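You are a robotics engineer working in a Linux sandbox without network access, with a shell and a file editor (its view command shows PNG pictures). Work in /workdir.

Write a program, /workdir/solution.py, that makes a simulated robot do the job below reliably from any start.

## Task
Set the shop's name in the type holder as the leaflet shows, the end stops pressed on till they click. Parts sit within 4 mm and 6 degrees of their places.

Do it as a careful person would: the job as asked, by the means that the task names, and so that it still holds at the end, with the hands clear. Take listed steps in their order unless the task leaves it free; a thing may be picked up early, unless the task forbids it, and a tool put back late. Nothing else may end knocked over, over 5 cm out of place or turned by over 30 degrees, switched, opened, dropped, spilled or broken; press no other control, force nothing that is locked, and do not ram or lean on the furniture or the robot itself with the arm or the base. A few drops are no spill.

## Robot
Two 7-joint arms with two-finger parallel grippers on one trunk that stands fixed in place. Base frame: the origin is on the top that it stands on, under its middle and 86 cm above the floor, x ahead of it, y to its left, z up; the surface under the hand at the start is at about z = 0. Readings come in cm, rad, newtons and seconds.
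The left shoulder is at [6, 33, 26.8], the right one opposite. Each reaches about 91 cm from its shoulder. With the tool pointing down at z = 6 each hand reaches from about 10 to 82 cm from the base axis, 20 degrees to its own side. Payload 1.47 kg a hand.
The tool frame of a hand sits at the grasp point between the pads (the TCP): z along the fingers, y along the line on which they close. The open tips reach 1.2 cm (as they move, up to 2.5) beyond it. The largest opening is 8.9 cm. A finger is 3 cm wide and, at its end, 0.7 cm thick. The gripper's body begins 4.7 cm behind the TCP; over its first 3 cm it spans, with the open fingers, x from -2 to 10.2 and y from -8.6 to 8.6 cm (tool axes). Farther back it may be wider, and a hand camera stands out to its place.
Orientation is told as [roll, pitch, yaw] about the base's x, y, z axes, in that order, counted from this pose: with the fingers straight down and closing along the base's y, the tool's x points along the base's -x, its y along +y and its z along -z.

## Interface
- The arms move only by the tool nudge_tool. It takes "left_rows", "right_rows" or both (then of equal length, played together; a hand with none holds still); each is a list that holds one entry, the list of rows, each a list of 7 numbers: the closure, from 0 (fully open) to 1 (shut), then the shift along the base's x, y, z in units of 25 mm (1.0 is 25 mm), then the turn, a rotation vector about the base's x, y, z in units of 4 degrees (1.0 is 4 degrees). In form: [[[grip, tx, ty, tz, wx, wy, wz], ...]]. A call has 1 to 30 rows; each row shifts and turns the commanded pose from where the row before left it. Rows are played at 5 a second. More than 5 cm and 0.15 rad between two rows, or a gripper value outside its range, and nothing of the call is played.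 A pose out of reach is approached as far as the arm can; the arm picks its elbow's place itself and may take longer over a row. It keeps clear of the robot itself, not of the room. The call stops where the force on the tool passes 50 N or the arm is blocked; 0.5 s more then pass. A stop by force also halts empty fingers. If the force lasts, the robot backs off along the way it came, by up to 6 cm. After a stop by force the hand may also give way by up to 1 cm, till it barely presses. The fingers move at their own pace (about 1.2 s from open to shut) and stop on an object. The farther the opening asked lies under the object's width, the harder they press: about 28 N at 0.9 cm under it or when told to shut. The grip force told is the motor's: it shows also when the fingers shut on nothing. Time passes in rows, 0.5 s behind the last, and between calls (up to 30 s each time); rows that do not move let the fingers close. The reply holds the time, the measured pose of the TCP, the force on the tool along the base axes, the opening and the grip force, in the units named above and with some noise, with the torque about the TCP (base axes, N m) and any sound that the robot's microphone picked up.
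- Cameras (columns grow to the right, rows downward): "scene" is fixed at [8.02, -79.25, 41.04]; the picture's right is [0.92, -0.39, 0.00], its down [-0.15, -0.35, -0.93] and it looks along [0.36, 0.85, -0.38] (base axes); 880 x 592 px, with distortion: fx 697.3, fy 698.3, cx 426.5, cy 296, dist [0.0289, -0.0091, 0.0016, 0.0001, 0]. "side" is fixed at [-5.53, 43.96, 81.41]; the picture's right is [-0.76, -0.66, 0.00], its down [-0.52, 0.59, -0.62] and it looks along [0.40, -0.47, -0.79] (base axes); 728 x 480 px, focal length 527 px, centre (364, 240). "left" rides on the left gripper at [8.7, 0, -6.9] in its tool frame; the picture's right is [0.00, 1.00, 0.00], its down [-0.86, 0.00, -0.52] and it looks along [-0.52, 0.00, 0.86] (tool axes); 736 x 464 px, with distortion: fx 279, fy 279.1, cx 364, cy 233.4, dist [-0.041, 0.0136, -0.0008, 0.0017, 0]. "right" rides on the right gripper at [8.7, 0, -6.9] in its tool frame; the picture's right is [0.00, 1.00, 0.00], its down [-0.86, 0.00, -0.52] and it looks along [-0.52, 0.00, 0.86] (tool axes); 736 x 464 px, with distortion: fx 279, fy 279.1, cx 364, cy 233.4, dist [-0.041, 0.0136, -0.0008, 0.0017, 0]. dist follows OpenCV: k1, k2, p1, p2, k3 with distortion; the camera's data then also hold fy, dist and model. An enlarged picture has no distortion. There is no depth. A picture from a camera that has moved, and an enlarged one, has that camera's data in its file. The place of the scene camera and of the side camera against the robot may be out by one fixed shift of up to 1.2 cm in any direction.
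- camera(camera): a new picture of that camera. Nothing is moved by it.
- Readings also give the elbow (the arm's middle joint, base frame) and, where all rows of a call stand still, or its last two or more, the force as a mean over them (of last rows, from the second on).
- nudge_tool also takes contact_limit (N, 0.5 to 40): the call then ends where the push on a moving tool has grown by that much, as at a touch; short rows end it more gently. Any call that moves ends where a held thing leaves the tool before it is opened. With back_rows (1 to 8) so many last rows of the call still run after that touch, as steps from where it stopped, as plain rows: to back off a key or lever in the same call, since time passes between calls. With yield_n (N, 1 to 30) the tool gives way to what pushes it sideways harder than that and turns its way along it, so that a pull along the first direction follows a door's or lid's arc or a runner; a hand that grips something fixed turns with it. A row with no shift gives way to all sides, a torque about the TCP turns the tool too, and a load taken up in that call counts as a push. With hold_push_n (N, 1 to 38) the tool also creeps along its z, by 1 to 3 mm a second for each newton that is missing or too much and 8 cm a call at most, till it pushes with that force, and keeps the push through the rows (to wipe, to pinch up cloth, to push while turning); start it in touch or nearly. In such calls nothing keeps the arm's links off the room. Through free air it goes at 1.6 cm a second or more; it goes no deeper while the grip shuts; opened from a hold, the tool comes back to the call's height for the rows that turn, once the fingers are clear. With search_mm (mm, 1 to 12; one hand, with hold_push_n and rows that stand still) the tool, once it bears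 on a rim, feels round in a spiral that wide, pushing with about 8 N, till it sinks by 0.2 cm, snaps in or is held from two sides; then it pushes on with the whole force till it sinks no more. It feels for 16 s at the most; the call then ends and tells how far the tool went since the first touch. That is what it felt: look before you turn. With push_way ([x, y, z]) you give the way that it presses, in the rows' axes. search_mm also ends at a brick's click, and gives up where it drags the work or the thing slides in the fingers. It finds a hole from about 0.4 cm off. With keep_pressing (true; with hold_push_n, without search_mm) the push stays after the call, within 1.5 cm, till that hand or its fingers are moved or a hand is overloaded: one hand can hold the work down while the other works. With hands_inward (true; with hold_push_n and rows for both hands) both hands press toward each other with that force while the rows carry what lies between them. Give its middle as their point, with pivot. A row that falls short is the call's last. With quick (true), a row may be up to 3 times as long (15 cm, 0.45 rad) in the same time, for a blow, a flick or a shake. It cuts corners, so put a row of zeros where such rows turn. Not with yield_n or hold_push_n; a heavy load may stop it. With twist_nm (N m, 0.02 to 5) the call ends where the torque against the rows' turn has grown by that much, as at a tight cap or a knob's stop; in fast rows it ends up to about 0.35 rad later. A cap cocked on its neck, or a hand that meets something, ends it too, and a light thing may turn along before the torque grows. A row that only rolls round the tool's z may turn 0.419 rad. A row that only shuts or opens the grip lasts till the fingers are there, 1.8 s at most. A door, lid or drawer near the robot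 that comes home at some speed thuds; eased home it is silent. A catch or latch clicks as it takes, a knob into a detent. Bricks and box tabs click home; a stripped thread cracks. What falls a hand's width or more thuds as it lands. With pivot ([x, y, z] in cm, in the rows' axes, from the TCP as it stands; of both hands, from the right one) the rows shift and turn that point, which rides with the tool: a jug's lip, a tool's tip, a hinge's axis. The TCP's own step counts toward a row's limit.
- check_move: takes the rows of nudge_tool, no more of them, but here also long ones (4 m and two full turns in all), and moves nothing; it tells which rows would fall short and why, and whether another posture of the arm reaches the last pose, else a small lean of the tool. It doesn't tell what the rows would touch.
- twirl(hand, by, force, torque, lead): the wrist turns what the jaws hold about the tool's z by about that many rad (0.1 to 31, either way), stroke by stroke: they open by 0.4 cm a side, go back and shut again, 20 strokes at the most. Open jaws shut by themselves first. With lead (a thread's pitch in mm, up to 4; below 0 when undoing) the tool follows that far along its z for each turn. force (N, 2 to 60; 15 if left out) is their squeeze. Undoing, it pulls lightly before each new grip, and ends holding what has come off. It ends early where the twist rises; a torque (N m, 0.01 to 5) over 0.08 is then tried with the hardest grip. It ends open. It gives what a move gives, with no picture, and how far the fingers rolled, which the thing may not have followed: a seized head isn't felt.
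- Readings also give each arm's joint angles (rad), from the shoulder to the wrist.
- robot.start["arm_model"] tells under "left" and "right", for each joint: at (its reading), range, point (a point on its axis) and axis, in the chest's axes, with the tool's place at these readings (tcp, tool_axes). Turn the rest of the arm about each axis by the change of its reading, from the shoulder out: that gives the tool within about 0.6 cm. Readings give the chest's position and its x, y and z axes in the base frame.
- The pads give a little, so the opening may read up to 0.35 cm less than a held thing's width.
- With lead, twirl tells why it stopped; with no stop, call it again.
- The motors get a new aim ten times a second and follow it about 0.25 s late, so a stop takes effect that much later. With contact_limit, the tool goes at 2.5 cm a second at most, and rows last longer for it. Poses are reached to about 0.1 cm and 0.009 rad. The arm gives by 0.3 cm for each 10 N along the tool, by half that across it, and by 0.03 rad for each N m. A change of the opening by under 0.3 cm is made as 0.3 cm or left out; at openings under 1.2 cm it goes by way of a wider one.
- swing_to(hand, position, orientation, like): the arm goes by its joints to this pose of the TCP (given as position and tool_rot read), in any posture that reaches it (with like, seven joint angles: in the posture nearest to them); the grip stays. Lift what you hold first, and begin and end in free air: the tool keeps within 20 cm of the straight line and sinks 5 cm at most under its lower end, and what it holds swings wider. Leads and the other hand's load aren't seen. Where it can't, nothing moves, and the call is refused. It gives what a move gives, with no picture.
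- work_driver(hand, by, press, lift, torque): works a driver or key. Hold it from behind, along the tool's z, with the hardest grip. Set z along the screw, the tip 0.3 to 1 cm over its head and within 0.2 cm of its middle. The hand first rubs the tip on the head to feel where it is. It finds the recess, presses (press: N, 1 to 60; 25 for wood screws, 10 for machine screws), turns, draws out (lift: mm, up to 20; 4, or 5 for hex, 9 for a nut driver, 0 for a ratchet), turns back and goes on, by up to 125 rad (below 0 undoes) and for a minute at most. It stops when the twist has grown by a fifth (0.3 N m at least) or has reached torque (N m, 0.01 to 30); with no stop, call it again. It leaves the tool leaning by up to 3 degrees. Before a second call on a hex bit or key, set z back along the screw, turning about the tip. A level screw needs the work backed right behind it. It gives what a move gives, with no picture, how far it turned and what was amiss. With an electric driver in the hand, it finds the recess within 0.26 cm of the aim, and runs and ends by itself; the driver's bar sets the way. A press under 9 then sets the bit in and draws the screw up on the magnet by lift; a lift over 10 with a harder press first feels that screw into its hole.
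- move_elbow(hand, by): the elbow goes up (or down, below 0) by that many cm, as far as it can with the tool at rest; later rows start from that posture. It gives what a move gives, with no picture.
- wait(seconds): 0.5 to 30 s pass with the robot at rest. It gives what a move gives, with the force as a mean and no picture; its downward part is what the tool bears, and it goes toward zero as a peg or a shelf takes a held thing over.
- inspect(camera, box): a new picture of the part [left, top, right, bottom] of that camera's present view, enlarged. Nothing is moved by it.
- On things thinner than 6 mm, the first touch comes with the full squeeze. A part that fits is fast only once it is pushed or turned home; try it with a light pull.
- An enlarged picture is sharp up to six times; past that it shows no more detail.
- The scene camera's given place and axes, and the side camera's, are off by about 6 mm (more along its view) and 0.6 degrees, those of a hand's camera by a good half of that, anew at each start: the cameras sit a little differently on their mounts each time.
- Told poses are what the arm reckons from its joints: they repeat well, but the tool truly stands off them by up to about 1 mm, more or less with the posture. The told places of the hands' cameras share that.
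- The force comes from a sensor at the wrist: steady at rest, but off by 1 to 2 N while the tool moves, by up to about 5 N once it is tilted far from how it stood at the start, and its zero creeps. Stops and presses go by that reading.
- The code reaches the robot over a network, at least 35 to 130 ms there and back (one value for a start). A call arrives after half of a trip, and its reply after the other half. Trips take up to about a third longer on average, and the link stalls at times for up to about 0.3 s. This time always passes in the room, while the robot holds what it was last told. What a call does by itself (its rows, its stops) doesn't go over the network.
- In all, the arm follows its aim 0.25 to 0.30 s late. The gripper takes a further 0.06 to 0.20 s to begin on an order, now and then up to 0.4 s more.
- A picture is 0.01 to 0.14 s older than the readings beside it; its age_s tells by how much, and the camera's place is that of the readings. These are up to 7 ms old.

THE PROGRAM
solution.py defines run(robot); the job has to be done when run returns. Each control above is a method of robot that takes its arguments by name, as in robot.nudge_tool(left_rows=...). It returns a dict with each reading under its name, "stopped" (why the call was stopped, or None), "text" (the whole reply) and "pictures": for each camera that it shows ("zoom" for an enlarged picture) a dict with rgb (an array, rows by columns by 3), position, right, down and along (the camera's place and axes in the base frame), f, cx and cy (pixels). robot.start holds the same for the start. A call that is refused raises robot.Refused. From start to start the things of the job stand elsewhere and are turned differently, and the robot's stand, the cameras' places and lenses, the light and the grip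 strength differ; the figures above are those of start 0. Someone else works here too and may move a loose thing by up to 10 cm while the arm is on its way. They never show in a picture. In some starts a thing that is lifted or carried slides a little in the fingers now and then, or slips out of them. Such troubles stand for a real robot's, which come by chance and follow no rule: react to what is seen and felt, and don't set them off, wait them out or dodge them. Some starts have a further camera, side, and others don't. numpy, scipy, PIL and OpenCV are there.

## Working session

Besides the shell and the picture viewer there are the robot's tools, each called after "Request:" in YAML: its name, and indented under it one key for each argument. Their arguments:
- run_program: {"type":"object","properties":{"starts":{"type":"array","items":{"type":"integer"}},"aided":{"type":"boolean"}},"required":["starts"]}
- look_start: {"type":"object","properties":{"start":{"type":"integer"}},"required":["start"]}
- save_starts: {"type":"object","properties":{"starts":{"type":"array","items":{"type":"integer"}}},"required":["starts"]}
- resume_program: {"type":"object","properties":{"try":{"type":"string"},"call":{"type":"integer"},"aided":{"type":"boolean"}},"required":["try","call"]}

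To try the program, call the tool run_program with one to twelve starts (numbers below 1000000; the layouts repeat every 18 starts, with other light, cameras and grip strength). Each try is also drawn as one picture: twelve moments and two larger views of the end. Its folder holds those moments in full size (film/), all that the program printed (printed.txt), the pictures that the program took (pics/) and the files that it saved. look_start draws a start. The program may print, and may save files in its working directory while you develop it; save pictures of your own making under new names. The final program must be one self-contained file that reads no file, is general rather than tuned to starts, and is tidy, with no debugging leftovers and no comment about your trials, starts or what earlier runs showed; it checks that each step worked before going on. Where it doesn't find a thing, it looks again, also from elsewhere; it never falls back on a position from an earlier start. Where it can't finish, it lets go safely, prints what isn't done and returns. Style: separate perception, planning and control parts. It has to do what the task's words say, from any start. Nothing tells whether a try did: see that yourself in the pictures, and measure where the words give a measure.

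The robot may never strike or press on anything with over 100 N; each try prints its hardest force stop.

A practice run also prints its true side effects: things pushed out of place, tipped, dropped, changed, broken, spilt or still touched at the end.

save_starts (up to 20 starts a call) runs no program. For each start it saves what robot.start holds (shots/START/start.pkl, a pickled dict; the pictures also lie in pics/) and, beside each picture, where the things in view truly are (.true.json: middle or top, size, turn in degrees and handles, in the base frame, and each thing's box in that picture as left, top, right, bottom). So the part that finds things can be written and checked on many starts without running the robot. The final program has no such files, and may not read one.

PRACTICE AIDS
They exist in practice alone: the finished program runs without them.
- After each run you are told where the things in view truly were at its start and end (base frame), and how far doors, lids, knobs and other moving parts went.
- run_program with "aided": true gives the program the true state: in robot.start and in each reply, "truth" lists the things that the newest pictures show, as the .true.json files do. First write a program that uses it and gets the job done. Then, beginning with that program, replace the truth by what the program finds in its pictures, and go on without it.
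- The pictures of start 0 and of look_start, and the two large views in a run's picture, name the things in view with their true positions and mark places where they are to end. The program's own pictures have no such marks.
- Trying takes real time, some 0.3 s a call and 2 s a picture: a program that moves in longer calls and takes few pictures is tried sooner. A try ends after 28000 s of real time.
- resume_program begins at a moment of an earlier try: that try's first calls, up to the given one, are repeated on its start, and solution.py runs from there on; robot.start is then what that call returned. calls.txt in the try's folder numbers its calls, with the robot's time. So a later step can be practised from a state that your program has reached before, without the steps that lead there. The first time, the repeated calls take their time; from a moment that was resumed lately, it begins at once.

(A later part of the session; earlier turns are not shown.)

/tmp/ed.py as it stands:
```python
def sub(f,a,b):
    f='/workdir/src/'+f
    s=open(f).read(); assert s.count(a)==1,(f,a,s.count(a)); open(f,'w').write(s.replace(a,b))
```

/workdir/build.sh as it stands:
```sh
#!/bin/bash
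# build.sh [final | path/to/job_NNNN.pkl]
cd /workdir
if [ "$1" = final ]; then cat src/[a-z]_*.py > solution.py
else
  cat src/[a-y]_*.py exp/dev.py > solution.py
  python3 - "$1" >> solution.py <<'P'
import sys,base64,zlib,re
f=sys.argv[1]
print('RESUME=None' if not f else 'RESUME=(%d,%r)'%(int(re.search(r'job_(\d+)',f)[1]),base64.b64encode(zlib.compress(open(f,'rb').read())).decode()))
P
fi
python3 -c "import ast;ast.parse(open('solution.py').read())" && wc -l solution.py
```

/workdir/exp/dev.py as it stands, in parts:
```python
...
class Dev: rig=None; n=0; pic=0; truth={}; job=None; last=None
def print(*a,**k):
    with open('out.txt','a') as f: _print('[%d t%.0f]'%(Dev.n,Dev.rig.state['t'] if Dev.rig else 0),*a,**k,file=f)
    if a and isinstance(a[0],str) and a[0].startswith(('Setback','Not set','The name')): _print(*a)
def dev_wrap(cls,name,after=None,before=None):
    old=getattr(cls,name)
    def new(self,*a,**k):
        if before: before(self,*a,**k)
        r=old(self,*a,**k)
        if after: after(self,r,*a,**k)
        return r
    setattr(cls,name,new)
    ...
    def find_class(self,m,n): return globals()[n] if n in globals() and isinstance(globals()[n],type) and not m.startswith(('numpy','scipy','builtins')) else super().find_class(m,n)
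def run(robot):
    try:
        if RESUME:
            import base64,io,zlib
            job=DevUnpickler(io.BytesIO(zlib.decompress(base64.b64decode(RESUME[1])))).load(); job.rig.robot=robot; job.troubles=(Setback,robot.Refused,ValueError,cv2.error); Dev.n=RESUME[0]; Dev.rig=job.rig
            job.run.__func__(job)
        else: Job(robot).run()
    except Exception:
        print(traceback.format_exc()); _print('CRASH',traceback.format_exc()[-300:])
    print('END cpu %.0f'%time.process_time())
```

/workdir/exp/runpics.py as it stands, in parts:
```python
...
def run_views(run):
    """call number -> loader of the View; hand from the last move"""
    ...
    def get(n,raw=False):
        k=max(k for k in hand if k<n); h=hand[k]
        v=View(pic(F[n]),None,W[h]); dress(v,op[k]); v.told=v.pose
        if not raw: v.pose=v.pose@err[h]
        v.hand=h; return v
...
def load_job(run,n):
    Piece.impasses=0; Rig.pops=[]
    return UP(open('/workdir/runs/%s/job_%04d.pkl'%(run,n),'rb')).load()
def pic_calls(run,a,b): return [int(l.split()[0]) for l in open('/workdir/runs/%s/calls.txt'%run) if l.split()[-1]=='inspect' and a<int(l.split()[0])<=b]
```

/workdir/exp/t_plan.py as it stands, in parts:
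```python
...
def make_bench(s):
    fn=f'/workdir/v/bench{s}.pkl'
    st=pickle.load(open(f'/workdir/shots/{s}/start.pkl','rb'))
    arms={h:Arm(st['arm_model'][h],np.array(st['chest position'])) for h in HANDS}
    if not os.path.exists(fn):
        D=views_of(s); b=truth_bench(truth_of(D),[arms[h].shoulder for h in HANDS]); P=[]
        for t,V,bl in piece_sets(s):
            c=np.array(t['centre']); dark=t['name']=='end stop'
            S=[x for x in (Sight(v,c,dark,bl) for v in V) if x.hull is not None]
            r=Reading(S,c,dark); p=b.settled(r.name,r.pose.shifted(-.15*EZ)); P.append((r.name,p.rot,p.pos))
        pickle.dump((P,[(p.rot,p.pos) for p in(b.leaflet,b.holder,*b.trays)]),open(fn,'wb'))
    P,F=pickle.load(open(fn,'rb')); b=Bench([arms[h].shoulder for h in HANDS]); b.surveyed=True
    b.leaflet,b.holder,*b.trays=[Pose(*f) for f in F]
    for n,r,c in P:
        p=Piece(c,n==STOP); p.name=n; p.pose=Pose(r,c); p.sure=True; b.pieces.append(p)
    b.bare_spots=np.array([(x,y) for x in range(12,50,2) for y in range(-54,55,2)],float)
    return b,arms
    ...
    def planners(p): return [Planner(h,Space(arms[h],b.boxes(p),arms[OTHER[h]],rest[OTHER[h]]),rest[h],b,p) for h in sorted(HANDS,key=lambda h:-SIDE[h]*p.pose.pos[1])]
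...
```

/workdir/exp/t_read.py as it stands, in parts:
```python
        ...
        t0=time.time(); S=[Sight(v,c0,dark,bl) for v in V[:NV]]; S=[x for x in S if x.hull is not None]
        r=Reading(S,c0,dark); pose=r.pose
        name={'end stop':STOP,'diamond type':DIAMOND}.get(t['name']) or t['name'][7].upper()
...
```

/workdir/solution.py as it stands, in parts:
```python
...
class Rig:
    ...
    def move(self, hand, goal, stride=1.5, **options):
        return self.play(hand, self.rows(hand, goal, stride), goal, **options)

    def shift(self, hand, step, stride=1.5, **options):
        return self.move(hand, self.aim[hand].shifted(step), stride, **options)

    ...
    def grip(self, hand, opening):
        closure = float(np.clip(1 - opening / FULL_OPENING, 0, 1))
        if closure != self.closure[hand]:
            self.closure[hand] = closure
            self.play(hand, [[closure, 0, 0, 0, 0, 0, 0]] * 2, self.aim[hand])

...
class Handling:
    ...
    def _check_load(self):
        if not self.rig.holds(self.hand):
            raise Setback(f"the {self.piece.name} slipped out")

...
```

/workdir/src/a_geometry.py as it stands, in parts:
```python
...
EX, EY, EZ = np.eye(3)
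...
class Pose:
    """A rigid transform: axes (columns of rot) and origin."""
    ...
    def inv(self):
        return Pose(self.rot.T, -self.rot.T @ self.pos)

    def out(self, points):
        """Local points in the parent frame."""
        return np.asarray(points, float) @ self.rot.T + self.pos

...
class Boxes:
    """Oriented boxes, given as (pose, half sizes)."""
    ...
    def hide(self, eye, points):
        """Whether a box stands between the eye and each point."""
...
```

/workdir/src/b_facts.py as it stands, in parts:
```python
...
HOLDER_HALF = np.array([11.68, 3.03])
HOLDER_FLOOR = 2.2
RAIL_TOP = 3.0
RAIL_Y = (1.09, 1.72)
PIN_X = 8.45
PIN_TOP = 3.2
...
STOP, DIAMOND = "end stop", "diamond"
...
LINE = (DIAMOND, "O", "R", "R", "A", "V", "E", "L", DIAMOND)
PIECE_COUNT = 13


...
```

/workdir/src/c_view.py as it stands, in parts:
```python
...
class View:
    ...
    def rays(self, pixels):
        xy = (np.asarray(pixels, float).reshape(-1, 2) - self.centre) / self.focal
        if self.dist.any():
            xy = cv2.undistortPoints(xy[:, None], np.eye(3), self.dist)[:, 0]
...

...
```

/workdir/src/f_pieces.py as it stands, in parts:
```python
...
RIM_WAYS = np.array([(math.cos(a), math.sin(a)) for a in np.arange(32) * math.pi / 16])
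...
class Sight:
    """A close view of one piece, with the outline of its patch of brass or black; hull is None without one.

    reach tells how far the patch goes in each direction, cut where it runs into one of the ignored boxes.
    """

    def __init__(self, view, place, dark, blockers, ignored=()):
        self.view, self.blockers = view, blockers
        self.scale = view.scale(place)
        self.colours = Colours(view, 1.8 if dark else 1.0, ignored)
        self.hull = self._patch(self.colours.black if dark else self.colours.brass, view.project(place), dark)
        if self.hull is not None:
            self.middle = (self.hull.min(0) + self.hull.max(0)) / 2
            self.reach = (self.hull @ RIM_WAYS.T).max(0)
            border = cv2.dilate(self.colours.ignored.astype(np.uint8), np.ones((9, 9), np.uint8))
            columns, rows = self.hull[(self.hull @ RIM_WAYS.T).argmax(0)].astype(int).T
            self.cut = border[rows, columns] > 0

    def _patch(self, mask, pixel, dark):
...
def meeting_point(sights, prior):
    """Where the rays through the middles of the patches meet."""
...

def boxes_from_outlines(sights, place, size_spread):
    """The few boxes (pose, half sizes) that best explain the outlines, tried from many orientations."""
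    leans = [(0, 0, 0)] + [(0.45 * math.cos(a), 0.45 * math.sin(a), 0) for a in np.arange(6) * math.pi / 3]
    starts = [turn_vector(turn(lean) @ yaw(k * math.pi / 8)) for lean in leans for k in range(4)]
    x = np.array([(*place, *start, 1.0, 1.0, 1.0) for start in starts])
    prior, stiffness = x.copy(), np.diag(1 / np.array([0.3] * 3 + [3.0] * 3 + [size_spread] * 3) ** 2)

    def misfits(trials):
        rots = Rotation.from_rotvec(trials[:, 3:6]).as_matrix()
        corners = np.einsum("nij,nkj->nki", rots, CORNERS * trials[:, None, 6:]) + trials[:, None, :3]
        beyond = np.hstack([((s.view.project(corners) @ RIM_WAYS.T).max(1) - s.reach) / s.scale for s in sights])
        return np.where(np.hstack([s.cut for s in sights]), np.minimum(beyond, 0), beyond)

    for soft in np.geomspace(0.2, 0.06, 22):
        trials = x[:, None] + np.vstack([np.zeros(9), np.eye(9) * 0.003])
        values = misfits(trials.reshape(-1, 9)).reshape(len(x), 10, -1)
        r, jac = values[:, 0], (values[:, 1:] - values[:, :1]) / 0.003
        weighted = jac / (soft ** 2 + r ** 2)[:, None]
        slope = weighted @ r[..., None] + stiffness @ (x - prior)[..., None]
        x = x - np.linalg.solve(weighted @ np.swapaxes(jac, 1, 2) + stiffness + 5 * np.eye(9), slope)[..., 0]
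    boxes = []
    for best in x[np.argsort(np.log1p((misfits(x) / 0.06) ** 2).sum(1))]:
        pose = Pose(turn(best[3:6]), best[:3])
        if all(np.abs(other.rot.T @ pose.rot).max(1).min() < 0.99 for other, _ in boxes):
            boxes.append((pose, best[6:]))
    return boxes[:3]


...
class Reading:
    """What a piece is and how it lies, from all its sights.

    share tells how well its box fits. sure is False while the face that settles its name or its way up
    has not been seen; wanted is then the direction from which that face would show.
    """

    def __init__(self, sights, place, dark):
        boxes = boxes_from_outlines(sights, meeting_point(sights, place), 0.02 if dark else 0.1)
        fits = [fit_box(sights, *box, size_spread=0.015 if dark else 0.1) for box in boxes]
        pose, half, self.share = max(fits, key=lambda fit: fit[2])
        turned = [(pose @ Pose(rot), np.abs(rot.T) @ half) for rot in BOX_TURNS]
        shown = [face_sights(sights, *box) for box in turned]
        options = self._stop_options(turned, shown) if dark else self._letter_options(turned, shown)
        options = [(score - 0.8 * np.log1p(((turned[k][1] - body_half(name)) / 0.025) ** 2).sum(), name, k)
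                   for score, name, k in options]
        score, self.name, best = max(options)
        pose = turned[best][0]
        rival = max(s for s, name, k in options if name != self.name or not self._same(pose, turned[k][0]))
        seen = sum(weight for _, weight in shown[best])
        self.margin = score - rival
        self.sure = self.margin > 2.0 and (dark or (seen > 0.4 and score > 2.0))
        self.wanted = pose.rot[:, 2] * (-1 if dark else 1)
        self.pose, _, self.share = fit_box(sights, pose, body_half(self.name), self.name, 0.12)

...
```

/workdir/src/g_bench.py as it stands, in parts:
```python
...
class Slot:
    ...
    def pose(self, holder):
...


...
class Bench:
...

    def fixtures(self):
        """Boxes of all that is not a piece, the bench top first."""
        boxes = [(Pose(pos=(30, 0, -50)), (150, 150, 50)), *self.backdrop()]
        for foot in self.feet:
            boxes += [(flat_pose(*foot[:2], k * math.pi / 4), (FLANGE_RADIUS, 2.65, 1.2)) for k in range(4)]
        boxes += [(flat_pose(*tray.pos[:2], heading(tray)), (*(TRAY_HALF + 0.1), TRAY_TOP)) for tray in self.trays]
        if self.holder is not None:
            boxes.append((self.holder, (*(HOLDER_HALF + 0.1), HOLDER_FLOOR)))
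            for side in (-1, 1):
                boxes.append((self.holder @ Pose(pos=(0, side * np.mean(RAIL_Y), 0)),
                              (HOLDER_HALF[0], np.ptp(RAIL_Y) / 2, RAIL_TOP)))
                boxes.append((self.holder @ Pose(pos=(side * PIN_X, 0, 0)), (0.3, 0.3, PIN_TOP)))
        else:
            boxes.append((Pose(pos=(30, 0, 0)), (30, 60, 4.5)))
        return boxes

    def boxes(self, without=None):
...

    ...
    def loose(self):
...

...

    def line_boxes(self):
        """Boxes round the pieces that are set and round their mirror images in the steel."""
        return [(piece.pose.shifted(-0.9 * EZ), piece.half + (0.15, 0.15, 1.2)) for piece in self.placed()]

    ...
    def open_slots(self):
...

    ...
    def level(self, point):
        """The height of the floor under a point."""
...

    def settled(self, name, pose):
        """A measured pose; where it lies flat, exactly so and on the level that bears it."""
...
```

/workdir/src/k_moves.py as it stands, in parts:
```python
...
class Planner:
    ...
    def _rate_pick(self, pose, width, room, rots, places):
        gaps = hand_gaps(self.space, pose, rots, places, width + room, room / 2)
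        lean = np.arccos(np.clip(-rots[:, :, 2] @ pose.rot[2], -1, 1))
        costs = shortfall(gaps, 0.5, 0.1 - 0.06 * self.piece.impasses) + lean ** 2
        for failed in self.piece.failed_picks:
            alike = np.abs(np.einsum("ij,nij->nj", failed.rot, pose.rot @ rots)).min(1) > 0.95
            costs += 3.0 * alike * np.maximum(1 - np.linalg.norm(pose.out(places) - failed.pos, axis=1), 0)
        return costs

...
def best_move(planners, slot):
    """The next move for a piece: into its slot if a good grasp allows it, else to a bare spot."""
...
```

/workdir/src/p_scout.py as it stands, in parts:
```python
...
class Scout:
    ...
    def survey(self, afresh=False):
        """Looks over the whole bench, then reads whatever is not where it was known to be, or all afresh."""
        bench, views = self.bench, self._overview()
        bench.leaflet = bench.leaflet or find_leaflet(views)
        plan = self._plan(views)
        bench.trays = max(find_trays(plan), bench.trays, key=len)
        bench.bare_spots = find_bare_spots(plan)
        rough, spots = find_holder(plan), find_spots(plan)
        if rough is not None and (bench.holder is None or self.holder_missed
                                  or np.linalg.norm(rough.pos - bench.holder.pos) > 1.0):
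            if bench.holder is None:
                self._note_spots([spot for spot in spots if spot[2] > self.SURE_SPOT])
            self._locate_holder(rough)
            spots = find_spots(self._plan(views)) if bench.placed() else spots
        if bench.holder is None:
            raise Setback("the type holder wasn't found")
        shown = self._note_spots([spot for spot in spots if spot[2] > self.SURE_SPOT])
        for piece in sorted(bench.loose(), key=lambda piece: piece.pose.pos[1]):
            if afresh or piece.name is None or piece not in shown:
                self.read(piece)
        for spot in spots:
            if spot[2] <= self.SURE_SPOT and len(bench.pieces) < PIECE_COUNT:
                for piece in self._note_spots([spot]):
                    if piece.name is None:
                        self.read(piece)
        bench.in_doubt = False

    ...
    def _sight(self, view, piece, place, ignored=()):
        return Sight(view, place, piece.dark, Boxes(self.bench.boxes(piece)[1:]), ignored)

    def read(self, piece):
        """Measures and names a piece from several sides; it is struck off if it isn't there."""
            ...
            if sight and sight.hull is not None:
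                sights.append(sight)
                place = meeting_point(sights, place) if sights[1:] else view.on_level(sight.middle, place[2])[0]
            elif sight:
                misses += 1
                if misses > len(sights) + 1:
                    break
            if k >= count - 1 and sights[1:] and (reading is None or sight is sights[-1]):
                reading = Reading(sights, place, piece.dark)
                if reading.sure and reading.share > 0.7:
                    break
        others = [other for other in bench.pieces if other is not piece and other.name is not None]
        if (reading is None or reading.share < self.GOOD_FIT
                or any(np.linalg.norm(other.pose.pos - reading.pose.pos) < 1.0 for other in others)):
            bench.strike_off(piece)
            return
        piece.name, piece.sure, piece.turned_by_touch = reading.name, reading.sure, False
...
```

View /workdir/v/a.png

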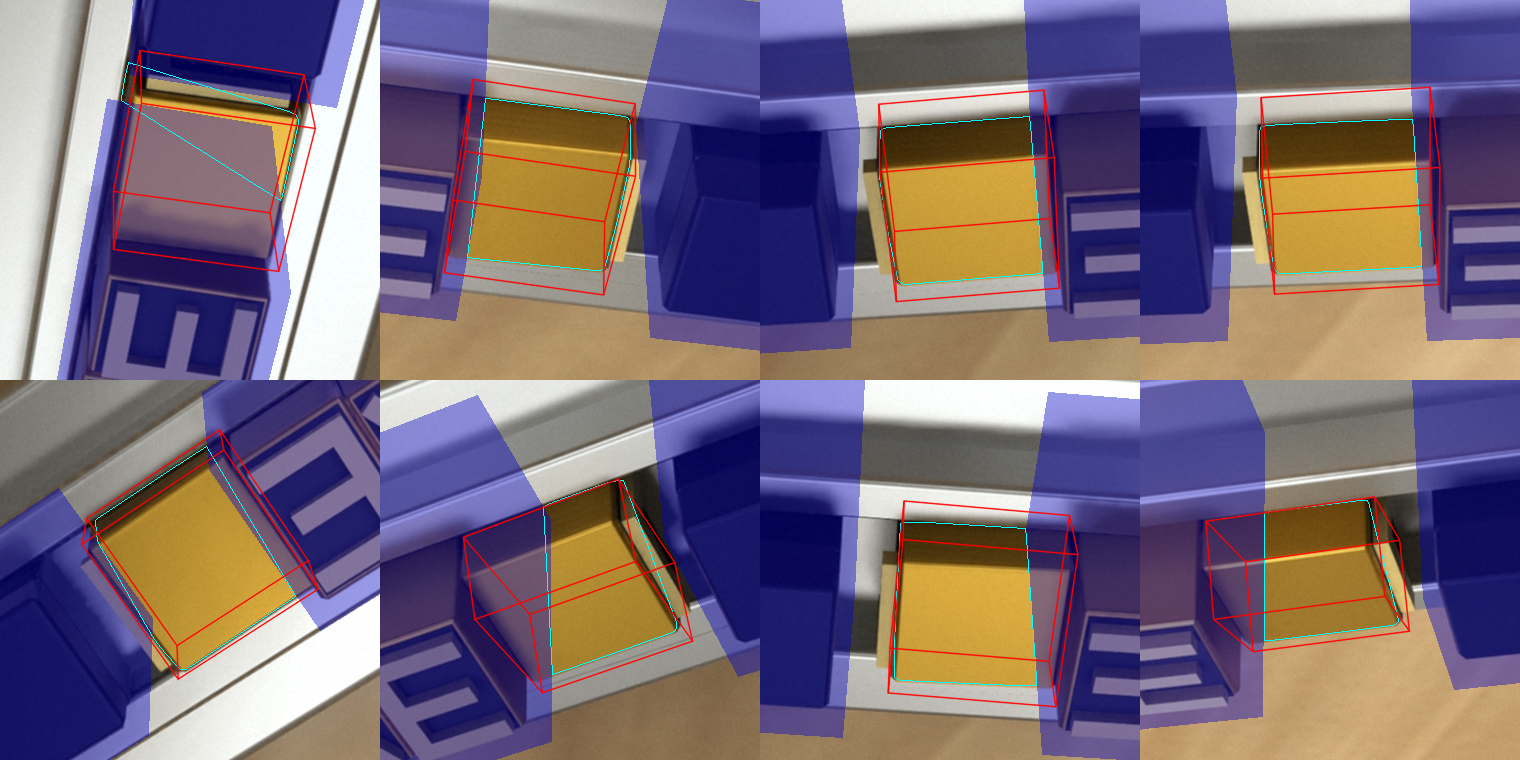

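```bash
cd /workdir && python3 - <<'P'
exec(open('/tmp/ed.py').read())
sub('f_pieces.py','''    reach tells how far the patch goes in each direction, cut where it runs into one of the ignored boxes.
    """

    def __init__(self, view, place, dark, blockers, ignored=()):
''','''    reach tells how far the patch goes in each direction, cut where it runs into one of the ignored boxes
    or behind one of the rails.
    """

    def __init__(self, view, place, dark, blockers, ignored=(), rails=()):
''')
sub('f_pieces.py','''            columns, rows = self.hull[(self.hull @ RIM_WAYS.T).argmax(0)].astype(int).T
            self.cut = border[rows, columns] > 0
''','''            rim, eye = self.hull[(self.hull @ RIM_WAYS.T).argmax(0)], view.pose.pos
            self.cut = border[rim[:, 1].astype(int), rim[:, 0].astype(int)] > 0
            if rails:
                beyond = view.rays(rim + 0.15 * self.scale * RIM_WAYS) * (np.linalg.norm(place - eye) + 0.3)
                self.cut |= Boxes(rails).hide(eye, eye + beyond)
''')
sub('g_bench.py','''            boxes.append((self.holder, (*(HOLDER_HALF + 0.1), HOLDER_FLOOR)))
            for side in (-1, 1):
                boxes.append((self.holder @ Pose(pos=(0, side * np.mean(RAIL_Y), 0)),
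                              (HOLDER_HALF[0], np.ptp(RAIL_Y) / 2, RAIL_TOP)))
                boxes.append((self.holder @ Pose(pos=(side * PIN_X, 0, 0)), (0.3, 0.3, PIN_TOP)))
''','''            boxes += [(self.holder, (*(HOLDER_HALF + 0.1), HOLDER_FLOOR)), *self.rails()]
            boxes += [(self.holder @ Pose(pos=(side * PIN_X, 0, 0)), (0.3, 0.3, PIN_TOP)) for side in (-1, 1)]
''')
sub('g_bench.py','''    def fixtures(self):''','''    def rails(self):
        half = (HOLDER_HALF[0], np.ptp(RAIL_Y) / 2, RAIL_TOP)
        return [(self.holder @ Pose(pos=(0, side * np.mean(RAIL_Y), 0)), half) for side in (-1, 1)]

    def fixtures(self):''')
sub('p_scout.py','''Boxes(self.bench.boxes(piece)[1:]), ignored)''','''Boxes(self.bench.boxes(piece)[1:]), ignored, self.bench.rails())''')
P
cat > exp/t_ch.py <<'P'
exec(open('/workdir/exp/runpics.py').read())
run='021_start10'; get,L,err=run_views(run); job=load_job(run,558); b=job.bench
p=[p for p in b.loose() if p.name=='L'][0]; place=p.pose.pos; B=Boxes(b.boxes(p)[1:])
ims=[]; sets=[]; last=548
for l in L:
    m=re.match(r'\[(\d+) t\d+\] (READ|SURVEY)',l)
    if m and int(m[1])>548:
        if 'letter l' in l and 'READ' in l: sets.append((last,int(m[1])))
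        last=int(m[1])
for a,c in sets[:14]:
  for rails in ((),b.rails()):
    S=[Sight(get(n),place,False,B,b.line_boxes(),rails) for n in pic_calls(run,a,c)[-6:]]; S=[s for s in S if s.hull is not None]
    if len(S)<2: continue
    r=Reading(S,place,False); q=b.holder.inv()@r.pose
    print(len(S),r.name[:2],r.sure,'%.2f'%r.share,q.pos.round(2),'skew %.0f'%np.degrees(np.arccos(np.abs(q.rot).max(0).min())),'z',q.rot[:,2].round(0),end=' | ')
  print()
P
python3 exp/t_ch.py
```

```text
5 L False 0.74 [-5.67  0.06  3.19] skew 3 z [-1.  0.  0.] | 5 O False 0.91 [-5.71 -0.    2.68] skew 1 z [-0.  1.  0.] | 
3 di False 0.71 [-5.68  0.09  3.27] skew 16 z [-0. -1.  0.] | 3 O False 0.78 [-5.66 -0.    2.69] skew 5 z [-0. -0. -1.] | 
3 L False 0.67 [-5.68 -0.03  3.14] skew 39 z [ 1. -0.  0.] | 3 O False 0.74 [-5.65 -0.07  2.87] skew 12 z [ 1. -0.  0.] | 
4 R False 0.61 [-5.66  0.06  3.17] skew 33 z [1. 0. 0.] | 4 V False 0.82 [-5.69 -0.02  2.74] skew 5 z [1. 0. 0.] | 
2 V False 0.72 [-5.71 -0.06  3.18] skew 41 z [-1. -0. -0.] | 2 V False 0.78 [-5.67 -0.04  2.73] skew 10 z [-1. -0. -0.] | 
5 L False 0.79 [-5.67 -0.03  3.07] skew 2 z [ 0. -1. -0.] | 5 N False 0.97 [-5.68  0.02  2.78] skew 1 z [1. 0. 0.] | 
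3 T False 0.62 [-5.68  0.11  2.96] skew 5 z [-1. -0.  0.] | 3 V False 0.98 [-5.69  0.04  2.71] skew 1 z [-1. -0.  0.] | 
3 T False 0.56 [-5.7  -0.07  3.16] skew 34 z [-1. -0. -0.] | 3 O False 0.66 [-5.65 -0.12  3.05] skew 37 z [-0.  1. -1.] | 
5 L False 0.69 [-5.63  0.07  3.22] skew 4 z [-0.  1.  0.] | 5 N False 0.95 [-5.69  0.02  2.79] skew 1 z [1. 0. 0.] | 
3 L False 0.53 [-5.65  0.05  3.28] skew 16 z [-1. -0. -0.] | 3 V False 0.96 [-5.65  0.01  2.75] skew 2 z [ 1.  0. -0.] | 
3 E False 0.71 [-5.7  -0.01  3.14] skew 23 z [-1. -0. -0.] | 3 O False 0.95 [-5.67 -0.01  2.73] skew 2 z [-0.  1.  0.] | 
3 N False 0.55 [-5.61  0.08  3.32] skew 36 z [-1. -0. -1.] | 3 O False 0.82 [-5.66  0.04  2.63] skew 1 z [1. 0. 0.] | 
5 R False 0.61 [-5.66  0.06  3.16] skew 43 z [ 0.  1. -1.] | 5 V False 0.82 [-5.72 -0.05  2.72] skew 1 z [ 1. -0. -0.] | 
4 E False 0.61 [-5.66  0.04  3.21] skew 30 z [1. 0. 0.] | 4 V False 0.92 [-5.7   0.04  2.68] skew 0 z [ 1. -0. -0.] | 
```

```bash
cd /workdir && python3 - <<'P'
exec(open('/tmp/ed.py').read())
sub('f_pieces.py','''def boxes_from_outlines(sights, place, size_spread):
    """The few boxes (pose, half sizes) that best explain the outlines, tried from many orientations."""
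''','''def boxes_from_outlines(sights, place, floor, size_spread):
    """The few boxes (pose, half sizes) above the floor that best explain the outlines, tried from many orientations."""
''')
sub('f_pieces.py','''        return np.where(np.hstack([s.cut for s in sights]), np.minimum(beyond, 0), beyond)
''','''        sunk = np.maximum(floor - 0.1 - corners[..., 2], 0)
        return np.hstack([np.where(np.hstack([s.cut for s in sights]), np.minimum(beyond, 0), beyond), sunk, sunk])
''')
sub('f_pieces.py','''    def __init__(self, sights, place, dark):
        boxes = boxes_from_outlines(sights, meeting_point(sights, place), 0.02 if dark else 0.1)
''','''    def __init__(self, sights, place, floor, dark):
        boxes = boxes_from_outlines(sights, meeting_point(sights, place), floor, 0.02 if dark else 0.1)
''')
sub('p_scout.py','''Reading(sights, place, piece.dark)''','''Reading(sights, place, bench.level(place), piece.dark)''')
P
sed -i 's/for rails in ((),b.rails()):/for rails in (b.rails(),):/; s/Reading(S,place,False)/Reading(S,place,2.2,False)/' exp/t_ch.py; python3 exp/t_ch.py; sed -i "s/r=Reading(S,c0,dark)/r=Reading(S,c0,1.0 if t['foot_top_z'][0]>.7 else 0.,dark)/" exp/t_read.py;  sed -i "s/r=Reading(S,c,dark)/r=Reading(S,c,0.,dark)/" exp/t_plan.py; python3 exp/t_read.py 3 | cut -c1-150 > /tmp/after2.txt; grep -A8 "^share" /tmp/after2.txt; grep "sure True" /tmp/after2.txt; git -C /workdir status 2>/dev/null | head -1
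```

```text
5 E False 0.96 [-5.66  0.    2.87] skew 2 z [ 0. -1. -0.] | 
3 L False 0.79 [-5.67  0.06  3.01] skew 6 z [ 0. -1.  0.] | 
3 T False 0.60 [-5.72 -0.06  3.15] skew 42 z [-1.  0. -0.] | 
4 L False 0.92 [-5.62 -0.01  2.93] skew 2 z [ 0. -1. -0.] | 
2 E False 0.86 [-5.68 -0.03  2.9 ] skew 1 z [-0.  1. -0.] | 
5 L False 0.93 [-5.69 -0.01  3.  ] skew 1 z [-0.  1. -0.] | 
3 E False 0.98 [-5.66  0.04  2.85] skew 1 z [-1. -0.  0.] | 
3 E False 0.85 [-5.67  0.01  2.93] skew 1 z [-0.  1.  0.] | 
5 L False 0.95 [-5.69  0.    2.95] skew 1 z [-1. -0.  0.] | 
3 R False 0.92 [-5.68  0.    2.81] skew 2 z [-0.  1.  0.] | 
3 E False 0.86 [-5.69 -0.01  2.9 ] skew 1 z [-0.  1.  0.] | 
3 L False 0.81 [-5.68  0.04  2.89] skew 1 z [ 0. -1. -0.] | 
5 L False 0.81 [-5.73 -0.06  2.9 ] skew 0 z [ 1. -0. -0.] | 
4 L False 0.94 [-5.68  0.07  2.96] skew 1 z [-1.  0.  0.] | 
share margin sure ex ey ez dt dy time
[[ 0.78   0.023  0.    -0.172 -0.157 -0.035 -0.795 -0.866  0.198]
 [ 0.896  1.455  0.    -0.099 -0.086  0.006 -0.398 -0.529  0.243]
 [ 0.969  8.312  1.     0.012  0.002  0.118  0.601  0.     0.307]
 [ 0.991 11.562  1.     0.109  0.081  0.239  1.18   0.397  0.355]
 [ 0.997 17.09   1.     0.157  0.162  0.291 81.462  0.796  0.387]]
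sure 0.8461538461538461
[[ 0.    0.    0.04 -0.08  0.17  0.04  0.03  0.03  0.    1.    0.    0.03  0.09  0.07  0.04  0.06]
 [ 1.    0.   -0.    0.03  0.13  0.04  0.04  0.07  1.    1.    0.01  0.06  0.08  0.05  0.03  0.07]
```

```bash
cd /workdir && python3 - <<'P'
exec(open('/tmp/ed.py').read())
sub('f_pieces.py','''    share tells how well its box fits. sure is False while the face that settles its name or its way up
    has not been seen; wanted is then the direction from which that face would show.
    """

    def __init__(self, sights, place, floor, dark):
''','''    share tells how well its box fits. sure is False while the face that settles its name or its way up
    has not been seen; wanted is then the direction from which that face would show, and the name is
    rather one of the missing ones.
    """

    def __init__(self, sights, place, floor, dark, missing):
''')
sub('f_pieces.py','''        score, self.name, best = max(options)
''','''        score, self.name, best = max(options, key=lambda option: option[0] + 2.0 * (option[1] in missing))
''')
sub('p_scout.py','''bench.level(place), piece.dark)''','''bench.level(place), piece.dark, bench.missing(piece))''')
sub('b_facts.py','''PIECE_COUNT = 13
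''','''ALL_PIECES = (STOP, STOP, *LINE, "N", "T")
''')
sub('p_scout.py','''< PIECE_COUNT''','''< len(ALL_PIECES)''')
sub('g_bench.py','''    def line_boxes(self):''','''    def missing(self, piece):
        """The names that no other piece has for sure."""
        taken = [other.name for other in self.pieces if other.sure and other is not piece]
        return {name for name in ALL_PIECES if taken.count(name) < ALL_PIECES.count(name)}

    def line_boxes(self):''')
P
sed -i 's/2.2,False)/2.2,False,b.missing(p))/' exp/t_ch.py; sed -i "s/else 0.,dark)/else 0.,dark,ALL_PIECES)/" exp/t_read.py;  sed -i "s/Reading(S,c,0.,dark)/Reading(S,c,0.,dark,ALL_PIECES)/" exp/t_plan.py
cat >> exp/t_ch.py <<'P'
  if sets.index((a,c))<5:
    p.name,p.pose=r.name,b.settled(r.name,r.pose)
    for p.impasses in range(4):
        t0=time.time(); m=best_move(job.planners(p),b.open_slots()[0])
        if m:
            t=b.holder.inv()@p.pose@m.grasp.pose
            print('     imp',p.impasses,m.hand,'cost %.1f ax%d'%(m.grasp.cost,m.grasp.axis),'z',t.rot[:,2].round(2),'y',t.rot[:,1].round(2),'tip',t.out(EZ*2.49).round(2),m.target.rot[2].round(1),'%.0fs'%(time.time()-t0)); break
P
python3 exp/t_ch.py
```

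```text
5 L False 0.98 [-5.67 -0.01  2.92] skew 2 z [-0.  1.  0.] | 
     imp 1 right cost 5.6 ax2 z [-0.  0. -1.] y [-0.03  1.   -0.  ] tip [-6.3   0.08  2.99] [-1.  0.  0.] 3s
3 L False 0.79 [-5.67  0.06  3.01] skew 6 z [ 0. -1.  0.] | 
     imp 2 right cost 5.3 ax2 z [-0.03 -0.1  -0.99] y [-0.01  0.99 -0.1 ] tip [-6.02 -0.03  3.17] [-1.  0.  0.] 3s
3 T False 0.64 [-5.7  -0.05  3.15] skew 42 z [ 1. -0.  0.] | 
4 L False 0.92 [-5.62 -0.01  2.93] skew 2 z [ 0. -1. -0.] | 
     imp 2 right cost 4.7 ax2 z [ 0.  0. -1.] y [ 0.03 -1.   -0.  ] tip [-5.62 -0.11  2.99] [-1.  0.  0.] 3s
2 E False 0.88 [-5.68 -0.03  2.89] skew 1 z [ 0. -1. -0.] | 
     imp 1 right cost 7.4 ax2 z [ 0.61  0.02 -0.79] y [ 0.03 -1.    0.  ] tip [-5.07 -0.11  4.04] [1. 0. 0.] 3s
5 L False 0.93 [-5.69 -0.01  3.  ] skew 1 z [-0.  1. -0.] | 
3 L False 0.95 [-5.67  0.03  2.91] skew 2 z [1. 0. 0.] | 
3 L False 0.87 [-5.68  0.    3.03] skew 1 z [ 0. -1. -0.] | 
5 L False 0.95 [-5.69  0.    2.95] skew 1 z [-1. -0.  0.] | 
3 R False 0.92 [-5.67 -0.    2.83] skew 2 z [ 0. -1. -0.] | 
3 L False 0.92 [-5.68 -0.    3.  ] skew 1 z [ 0. -1. -0.] | 
3 L False 0.81 [-5.68  0.04  2.89] skew 1 z [ 0. -1. -0.] | 
5 L False 0.81 [-5.73 -0.06  2.9 ] skew 0 z [ 1. -0. -0.] | 
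4 L False 0.94 [-5.68  0.07  2.96] skew 1 z [-1.  0.  0.] | 
```

```bash
cd /workdir && python3 - <<'P'
exec(open('/tmp/ed.py').read())
sub('k_moves.py','''width + room, room / 2)''','''width + room, room / 2 + 0.15)''')
s=open('/workdir/exp/dev.py').read()
s=s.replace("def run(robot):","""Piece.impasses=0; Rig.pops=[]
def dev_sabotage(s,move):
    # recovery test: let go of a few pieces over the holder
    if not SABOTAGE: return
    b=s.bench
    if not hasattr(b,'drops'): b.drops=list(np.random.default_rng(int(abs(b.holder.pos[1])*100)).choice(11,SABOTAGE,replace=False))
    k=[x is move.slot for x in b.slots].index(True)
    if k in b.drops:
        b.drops.remove(k); rng=np.random.default_rng(Dev.n); off=b.holder.rot@np.r_[rng.uniform(-2,2),rng.uniform(-1,1),0]
        print('TEST DROP',k,off); s.rig.shift(s.hand,off); s.rig.grip(s.hand,3.5); s.rig.grip(s.hand,0.0); s._check_load()
dev_wrap(Handling,'_insert',None,dev_sabotage)
def run(robot):""")
open('/workdir/exp/dev.py','w').write(s)
s=open('/workdir/build.sh').read()
s=s.replace("print('RESUME=None'","import os; print('SABOTAGE=%s'%os.environ.get('SABOTAGE',0))\nprint('RESUME=None'")
open('/workdir/build.sh','w').write(s)
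P
python3 exp/t_plan.py "[4,5]" | cut -c1-150; SABOTAGE=3 ./build.sh; tail -3 solution.py | cut -c1-100
```

```text
4 (20, 0) 36
5 (19, 0) 42
2491 solution.py
    print('END cpu %.0f'%time.process_time())
SABOTAGE=3
RESUME=None
```

Request:
run_program:
  starts: [18,19,20,21,26,28]
  aided: true

```text
start 18: the program ran to its end; ended at 1549 s after 825 calls; force stops 0; side effects: none; picture: runs/022_start18/film.png
truly, at the start (base frame, cm): type holder middle [28.7, -2.6, 1.7], turned -48.0 degrees; diamond type middle [36.6, 32.0, 1.2], turned -170.0 degrees; letter l type middle [24.4, -35.2, 1.2], turned -145.0 degrees; letter e type middle [21.7, 27.9, 0.8], turned -129.0 degrees; letter v type middle [31.3, 21.9, 2.3], turned -18.0 degrees; letter a type middle [31.6, -35.4, 2.3], turned 30.0 degrees; letter r type middle [21.5, 16.4, 1.1], turned 95.0 degrees; letter r type middle [31.2, -16.2, 0.9], turned -139.0 degrees; letter o type middle [21.0, 34.0, 1.0], turned -49.0 degrees; diamond type middle [37.4, -28.4, 1.5], turned 128.0 degrees; end stop middle [27.1, 33.6, 2.0], turned -50.0 degrees; end stop middle [34.5, -23.1, 1.4], turned -74.0 degrees; leaflet middle [62.3, -6.1, 13.3], turned -83.0 degrees; letter t type middle [32.7, 27.5, 2.2], turned -86.0 degrees; letter n type middle [32.4, -29.1, 2.2], turned -61.0 degrees; type tray middle [30.0, 24.6, 0.7], turned -87.0 degrees
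truly, at the end (base frame, cm): type holder middle [28.7, -2.6, 1.7], turned -48.0 degrees; diamond type middle [33.2, -7.7, 3.4], turned -49.0 degrees; letter l type middle [24.4, -35.2, 1.2], turned -145.0 degrees; letter e type middle [21.7, 27.9, 0.8], turned -129.0 degrees; letter v type middle [31.3, 21.9, 2.3], turned -18.0 degrees; letter a type middle [31.6, -35.4, 2.3], turned 30.0 degrees; letter r type middle [31.0, -5.1, 3.4], turned -48.0 degrees; letter r type middle [41.9, -18.0, 1.2], turned 120.0 degrees; letter o type middle [32.2, -6.5, 3.4], turned 131.0 degrees; diamond type middle [37.4, -28.4, 1.5], turned 128.0 degrees; end stop middle [34.3, -8.9, 3.2], turned -49.0 degrees; end stop middle [23.1, 3.8, 3.2], turned -48.0 degrees; letter n type middle [32.4, -29.1, 2.2], turned -61.0 degrees; letter t type middle [32.6, 27.5, 2.2], turned -86.0 degrees; type board middle [28.6, -28.2, 0.7], turned -61.0 degrees; type tray middle [30.0, 24.6, 0.7], turned -87.0 degrees
Setback: the R slipped out.
Not set: R, A, V, E, L, diamond.

start 19: the program ran to its end; ended at 1763 s after 892 calls; force stops 0; side effects: none; picture: runs/022_start19/film.png
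truly, at the start (base frame, cm): type holder middle [30.3, -2.5, 1.7], turned 20.0 degrees; diamond type middle [37.5, 40.0, 1.1], turned 114.0 degrees; letter l type middle [22.7, -18.8, 1.2], turned -100.0 degrees; letter e type middle [27.8, 35.3, 2.2], turned -120.0 degrees; letter v type middle [24.0, 25.2, 1.5], turned 72.0 degrees; letter a type middle [32.8, -11.9, 1.0], turned -120.0 degrees; letter r type middle [21.7, 34.0, 0.9], turned 49.0 degrees; letter r type middle [21.5, -22.1, 0.9], turned 130.0 degrees; letter o type middle [27.9, 30.0, 2.2], turned -78.0 degrees; diamond type middle [29.4, -38.9, 1.2], turned -2.0 degrees; end stop middle [35.9, 19.5, 2.0], turned -101.0 degrees; end stop middle [33.3, -18.9, 2.0], turned -84.0 degrees; leaflet middle [63.3, -7.4, 13.3], turned -91.0 degrees; letter t type middle [33.4, 31.1, 2.2], turned -78.0 degrees; type tray middle [31.2, 27.9, 0.7], turned -78.0 degrees; letter n type middle [32.8, -28.9, 2.2], turned -90.0 degrees
truly, at the end (base frame, cm): type holder middle [30.3, -2.5, 1.7], turned 19.0 degrees; diamond type middle [36.8, -0.2, 3.4], turned 19.0 degrees; letter l type middle [25.3, -4.3, 3.4], turned 19.0 degrees; letter e type middle [26.7, -3.7, 3.4], turned 19.0 degrees; letter v type middle [28.3, -3.2, 3.4], turned 19.0 degrees; letter a type middle [30.1, -2.5, 3.4], turned 19.0 degrees; letter r type middle [31.9, -1.9, 3.4], turned 19.0 degrees; letter r type middle [33.5, -1.3, 3.4], turned 19.0 degrees; letter o type middle [35.3, -0.7, 3.4], turned -161.0 degrees; diamond type middle [37.9, 0.4, 5.4], turned 19.0 degrees; end stop middle [22.3, -5.3, 3.2], turned -161.0 degrees; end stop middle [38.3, 0.4, 3.2], turned 19.0 degrees; letter t type middle [33.4, 31.1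, 2.2], turned -78.0 degrees; letter n type middle [32.8, -28.9, 2.2], turned -90.0 degrees; type tray middle [31.2, 27.9, 0.7], turned -78.0 degrees; type board middle [30.0, -26.2, 0.7], turned -90.0 degrees
Setback: the diamond slipped out.
Setback: the R slipped out.
Setback: the V slipped out.
Setback: no way was found to take the V.
Not set: diamond.

start 20: the program ran to its end; ended at 2818 s after 1477 calls; force stops 0; side effects: none; picture: runs/022_start20/film.png
truly, at the start (base frame, cm): type holder middle [18.8, -5.1, 1.7], turned 46.0 degrees; diamond type middle [12.7, 23.5, 1.2], turned -180.0 degrees; letter l type middle [11.1, -41.7, 0.7], turned 10.0 degrees; letter e type middle [17.7, 13.3, 2.2], turned 1.0 degrees; letter v type middle [21.9, 13.9, 2.2], turned 38.0 degrees; letter a type middle [28.7, -29.2, 1.1], turned 82.0 degrees; letter r type middle [21.4, 30.1, 2.2], turned -165.0 degrees; letter r type middle [14.5, -37.3, 2.4], turned 139.0 degrees; letter o type middle [14.7, 7.2, 1.1], turned -2.0 degrees; diamond type middle [26.8, -37.9, 1.2], turned 13.0 degrees; end stop middle [28.2, 18.7, 1.0], turned -100.0 degrees; end stop middle [12.8, -22.8, 1.0], turned 173.0 degrees; leaflet middle [53.2, 7.6, 13.3], turned -89.0 degrees; letter t type middle [22.8, 23.9, 2.2], turned -90.0 degrees; letter n type middle [22.7, -32.9, 2.2], turned -95.0 degrees; type tray middle [20.0, 21.2, 0.7], turned -90.0 degrees
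truly, at the end (base frame, cm): type holder middle [18.8, -5.1, 1.7], turned 46.0 degrees; diamond type middle [24.7, 1.0, 5.4], turned 47.0 degrees; letter l type middle [15.1, -9.0, 3.4], turned 48.0 degrees; letter e type middle [16.2, -7.8, 3.4], turned 46.0 degrees; letter v type middle [17.4, -6.6, 3.4], turned 46.0 degrees; letter a type middle [18.8, -5.2, 3.4], turned 45.0 degrees; letter r type middle [20.0, -3.9, 3.4], turned 45.0 degrees; letter r type middle [21.3, -2.7, 3.4], turned 45.0 degrees; letter o type middle [22.5, -1.4, 3.4], turned -135.0 degrees; diamond type middle [23.6, -0.2, 3.4], turned 45.0 degrees; end stop middle [12.9, -11.2, 3.2], turned -134.0 degrees; end stop middle [24.8, 0.9, 3.2], turned 45.0 degrees; letter n type middle [22.8, -32.9, 2.2], turned -94.0 degrees; type board middle [20.3, -30.0, 0.7], turned -95.0 degrees; letter t type middle [22.8, 23.9, 2.2], turned -90.0 degrees; type tray middle [20.0, 21.2, 0.7], turned -90.0 degrees
Setback: the diamond slipped out.
Setback: the R slipped out.
Setback: the R slipped out on the way.
Setback: the R isn't where it was seen.
Setback: the E slipped out.
Setback: the L slipped out on the way.
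Setback: the L slipped out.
Not set: diamond.

start 21: the program ran to its end; ended at 1680 s after 882 calls; force stops 0; side effects: none; picture: runs/022_start21/film.png
truly, at the start (base frame, cm): type holder middle [27.6, -11.2, 1.7], turned -170.0 degrees; diamond type middle [32.3, 10.7, 1.2], turned -147.0 degrees; letter l type middle [20.2, -20.7, 1.2], turned -166.0 degrees; letter e type middle [27.5, 12.4, 2.2], turned -135.0 degrees; letter v type middle [17.0, 25.3, 0.9], turned -62.0 degrees; letter a type middle [19.3, -39.8, 1.0], turned 31.0 degrees; letter r type middle [19.9, 13.3, 2.4], turned -23.0 degrees; letter r type middle [27.2, -38.1, 2.4], turned 49.0 degrees; letter o type middle [17.4, 32.2, 1.5], turned 108.0 degrees; diamond type middle [23.4, -32.6, 2.3], turned 59.0 degrees; end stop middle [32.4, 30.2, 1.4], turned 84.0 degrees; end stop middle [32.0, -28.0, 2.2], turned -8.0 degrees; leaflet middle [59.6, 4.5, 13.3], turned -79.0 degrees; letter n type middle [30.5, -33.6, 2.2], turned -88.0 degrees; type board middle [27.7, -31.0, 0.7], turned -89.0 degrees; letter t type middle [27.8, 23.9, 2.2], turned -90.0 degrees
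truly, at the end (base frame, cm): type holder middle [27.6, -11.2, 1.7], turned -170.0 degrees; diamond type middle [20.9, -12.4, 3.4], turned -170.0 degrees; letter l type middle [20.2, -20.7, 1.2], turned -166.0 degrees; letter e type middle [27.5, 12.4, 2.2], turned -135.0 degrees; letter v type middle [28.5, -11.8, 5.6], turned -175.0 degrees; letter a type middle [27.8, -11.1, 3.4], turned -170.0 degrees; letter r type middle [25.9, -11.5, 3.4], turned -170.0 degrees; letter r type middle [24.2, -11.8, 3.4], turned -170.0 degrees; letter o type middle [22.4, -12.1, 3.4], turned 10.0 degrees; diamond type middle [23.4, -32.6, 2.3], turned 59.0 degrees; end stop middle [35.9, -9.7, 3.2], turned 10.0 degrees; end stop middle [19.3, -12.7, 3.2], turned 10.0 degrees; letter n type middle [30.5, -33.6, 2.2], turned -88.0 degrees; type board middle [27.7, -31.0, 0.7], turned -89.0 degrees; letter t type middle [27.8, 23.9, 2.2], turned -90.0 degrees; type tray middle [25.0, 21.2, 0.7], turned -90.0 degrees
Setback: the R slipped out on the way.
Setback: the A slipped out.
Setback: the V slipped out.
Not set: V, E, L, diamond.

start 26: the program ran to its end; ended at 1591 s after 818 calls; force stops 0; side effects: none; picture: runs/022_start26/film.png
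truly, at the start (base frame, cm): type holder middle [22.5, 0.7, 1.7], turned -163.0 degrees; diamond type middle [17.0, 37.8, 1.1], turned -101.0 degrees; letter l type middle [29.4, -14.0, 2.2], turned -176.0 degrees; letter e type middle [18.1, 20.5, 0.8], turned -123.0 degrees; letter v type middle [24.3, 20.6, 2.3], turned 138.0 degrees; letter a type middle [25.7, -19.4, 2.4], turned 40.0 degrees; letter r type middle [30.0, 25.4, 2.3], turned 21.0 degrees; letter r type middle [16.8, -26.0, 0.9], turned -158.0 degrees; letter o type middle [20.8, 30.0, 2.3], turned -88.0 degrees; diamond type middle [19.2, -10.0, 1.5], turned -19.0 degrees; end stop middle [33.7, 31.7, 1.0], turned 121.0 degrees; end stop middle [23.9, -30.5, 2.0], turned -50.0 degrees; leaflet middle [62.4, 12.4, 13.3], turned -98.0 degrees; letter n type middle [28.2, -24.9, 2.2], turned -87.0 degrees; letter t type middle [28.3, 31.4, 2.2], turned -90.0 degrees; type board middle [25.3, -22.4, 0.7], turned -86.0 degrees
truly, at the end (base frame, cm): type holder middle [22.5, 0.7, 1.7], turned -163.0 degrees; diamond type middle [27.4, 1.7, 5.2], turned 157.0 degrees; letter l type middle [27.5, 2.2, 3.4], turned -163.0 degrees; letter e type middle [26.1, 1.8, 3.4], turned -163.0 degrees; letter v type middle [24.5, 1.4, 3.4], turned -163.0 degrees; letter a type middle [22.6, 0.7, 3.4], turned -163.0 degrees; letter r type middle [19.2, -0.3, 3.4], turned -163.0 degrees; letter r type middle [20.9, 0.2, 3.4], turned -163.0 degrees; letter o type middle [17.5, -0.8, 3.4], turned -163.0 degrees; diamond type middle [15.9, -1.3, 3.4], turned 18.0 degrees; end stop middle [30.6, 3.2, 3.2], turned 17.0 degrees; end stop middle [14.4, -1.8, 3.2], turned 18.0 degrees; letter t type middle [28.3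, 31.4, 2.2], turned -90.0 degrees; type tray middle [25.5, 28.6, 0.7], turned -90.0 degrees; letter n type middle [28.2, -24.9, 2.2], turned -87.0 degrees; type board middle [25.3, -22.4, 0.7], turned -86.0 degrees
Setback: the end stop slipped out.
Setback: the R slipped out.
Setback: the diamond slipped out.
Not set: diamond.

start 28: the program ran to its end; ended at 2050 s after 1071 calls; force stops 0; side effects: none; picture: runs/022_start28/film.png
truly, at the start (base frame, cm): type holder middle [29.1, -4.0, 1.7], turned 30.0 degrees; diamond type middle [16.3, 19.9, 1.1], turned 63.0 degrees; letter l type middle [26.7, -38.9, 2.2], turned 140.0 degrees; letter e type middle [32.0, 26.3, 2.3], turned -82.0 degrees; letter v type middle [18.3, 27.7, 1.1], turned 83.0 degrees; letter a type middle [27.1, -20.7, 2.2], turned -126.0 degrees; letter r type middle [32.9, 16.0, 0.9], turned -129.0 degrees; letter r type middle [34.1, -24.9, 0.9], turned 25.0 degrees; letter o type middle [21.2, 12.5, 2.3], turned -135.0 degrees; diamond type middle [18.7, -27.8, 1.2], turned 16.0 degrees; end stop middle [22.0, 33.5, 1.4], turned -7.0 degrees; end stop middle [19.1, -32.8, 1.0], turned -129.0 degrees; letter n type middle [30.6, -31.0, 2.2], turned -68.0 degrees; leaflet middle [60.4, -1.4, 13.3], turned -86.0 degrees; type board middle [27.0, -29.6, 0.7], turned -68.0 degrees; letter t type middle [28.9, 22.0, 2.2], turned -109.0 degrees
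truly, at the end (base frame, cm): type holder middle [29.1, -4.0, 1.7], turned 30.0 degrees; diamond type middle [35.0, -0.7, 3.4], turned 30.0 degrees; letter l type middle [26.7, -38.9, 2.2], turned 140.0 degrees; letter e type middle [32.0, 26.3, 2.3], turned -82.0 degrees; letter v type middle [41.9, 26.0, 1.1], turned 90.0 degrees; letter a type middle [27.1, -20.7, 2.2], turned -126.0 degrees; letter r type middle [32.9, 16.0, 0.9], turned -129.0 degrees; letter r type middle [34.1, -24.9, 0.9], turned 25.0 degrees; letter o type middle [46.1, 49.9, 1.2], turned -30.0 degrees; diamond type middle [42.0, -16.1, 1.1], turned -150.0 degrees; end stop middle [36.5, 0.2, 3.2], turned -150.0 degrees; end stop middle [21.7, -8.2, 3.2], turned -150.0 degrees; letter n type middle [30.6, -31.0, 2.2], turned -68.0 degrees; type board middle [27.0, -29.6, 0.7], turned -68.0 degrees; letter t type middle [28.9, 22.0, 2.2], turned -109.0 degrees; type tray middle [25.4, 20.4, 0.7], turned -109.0 degrees
Setback: the diamond slipped out.
Setback: the O slipped out on the way.
Not set: O, R, R, A, V, E, L, diamond.
```

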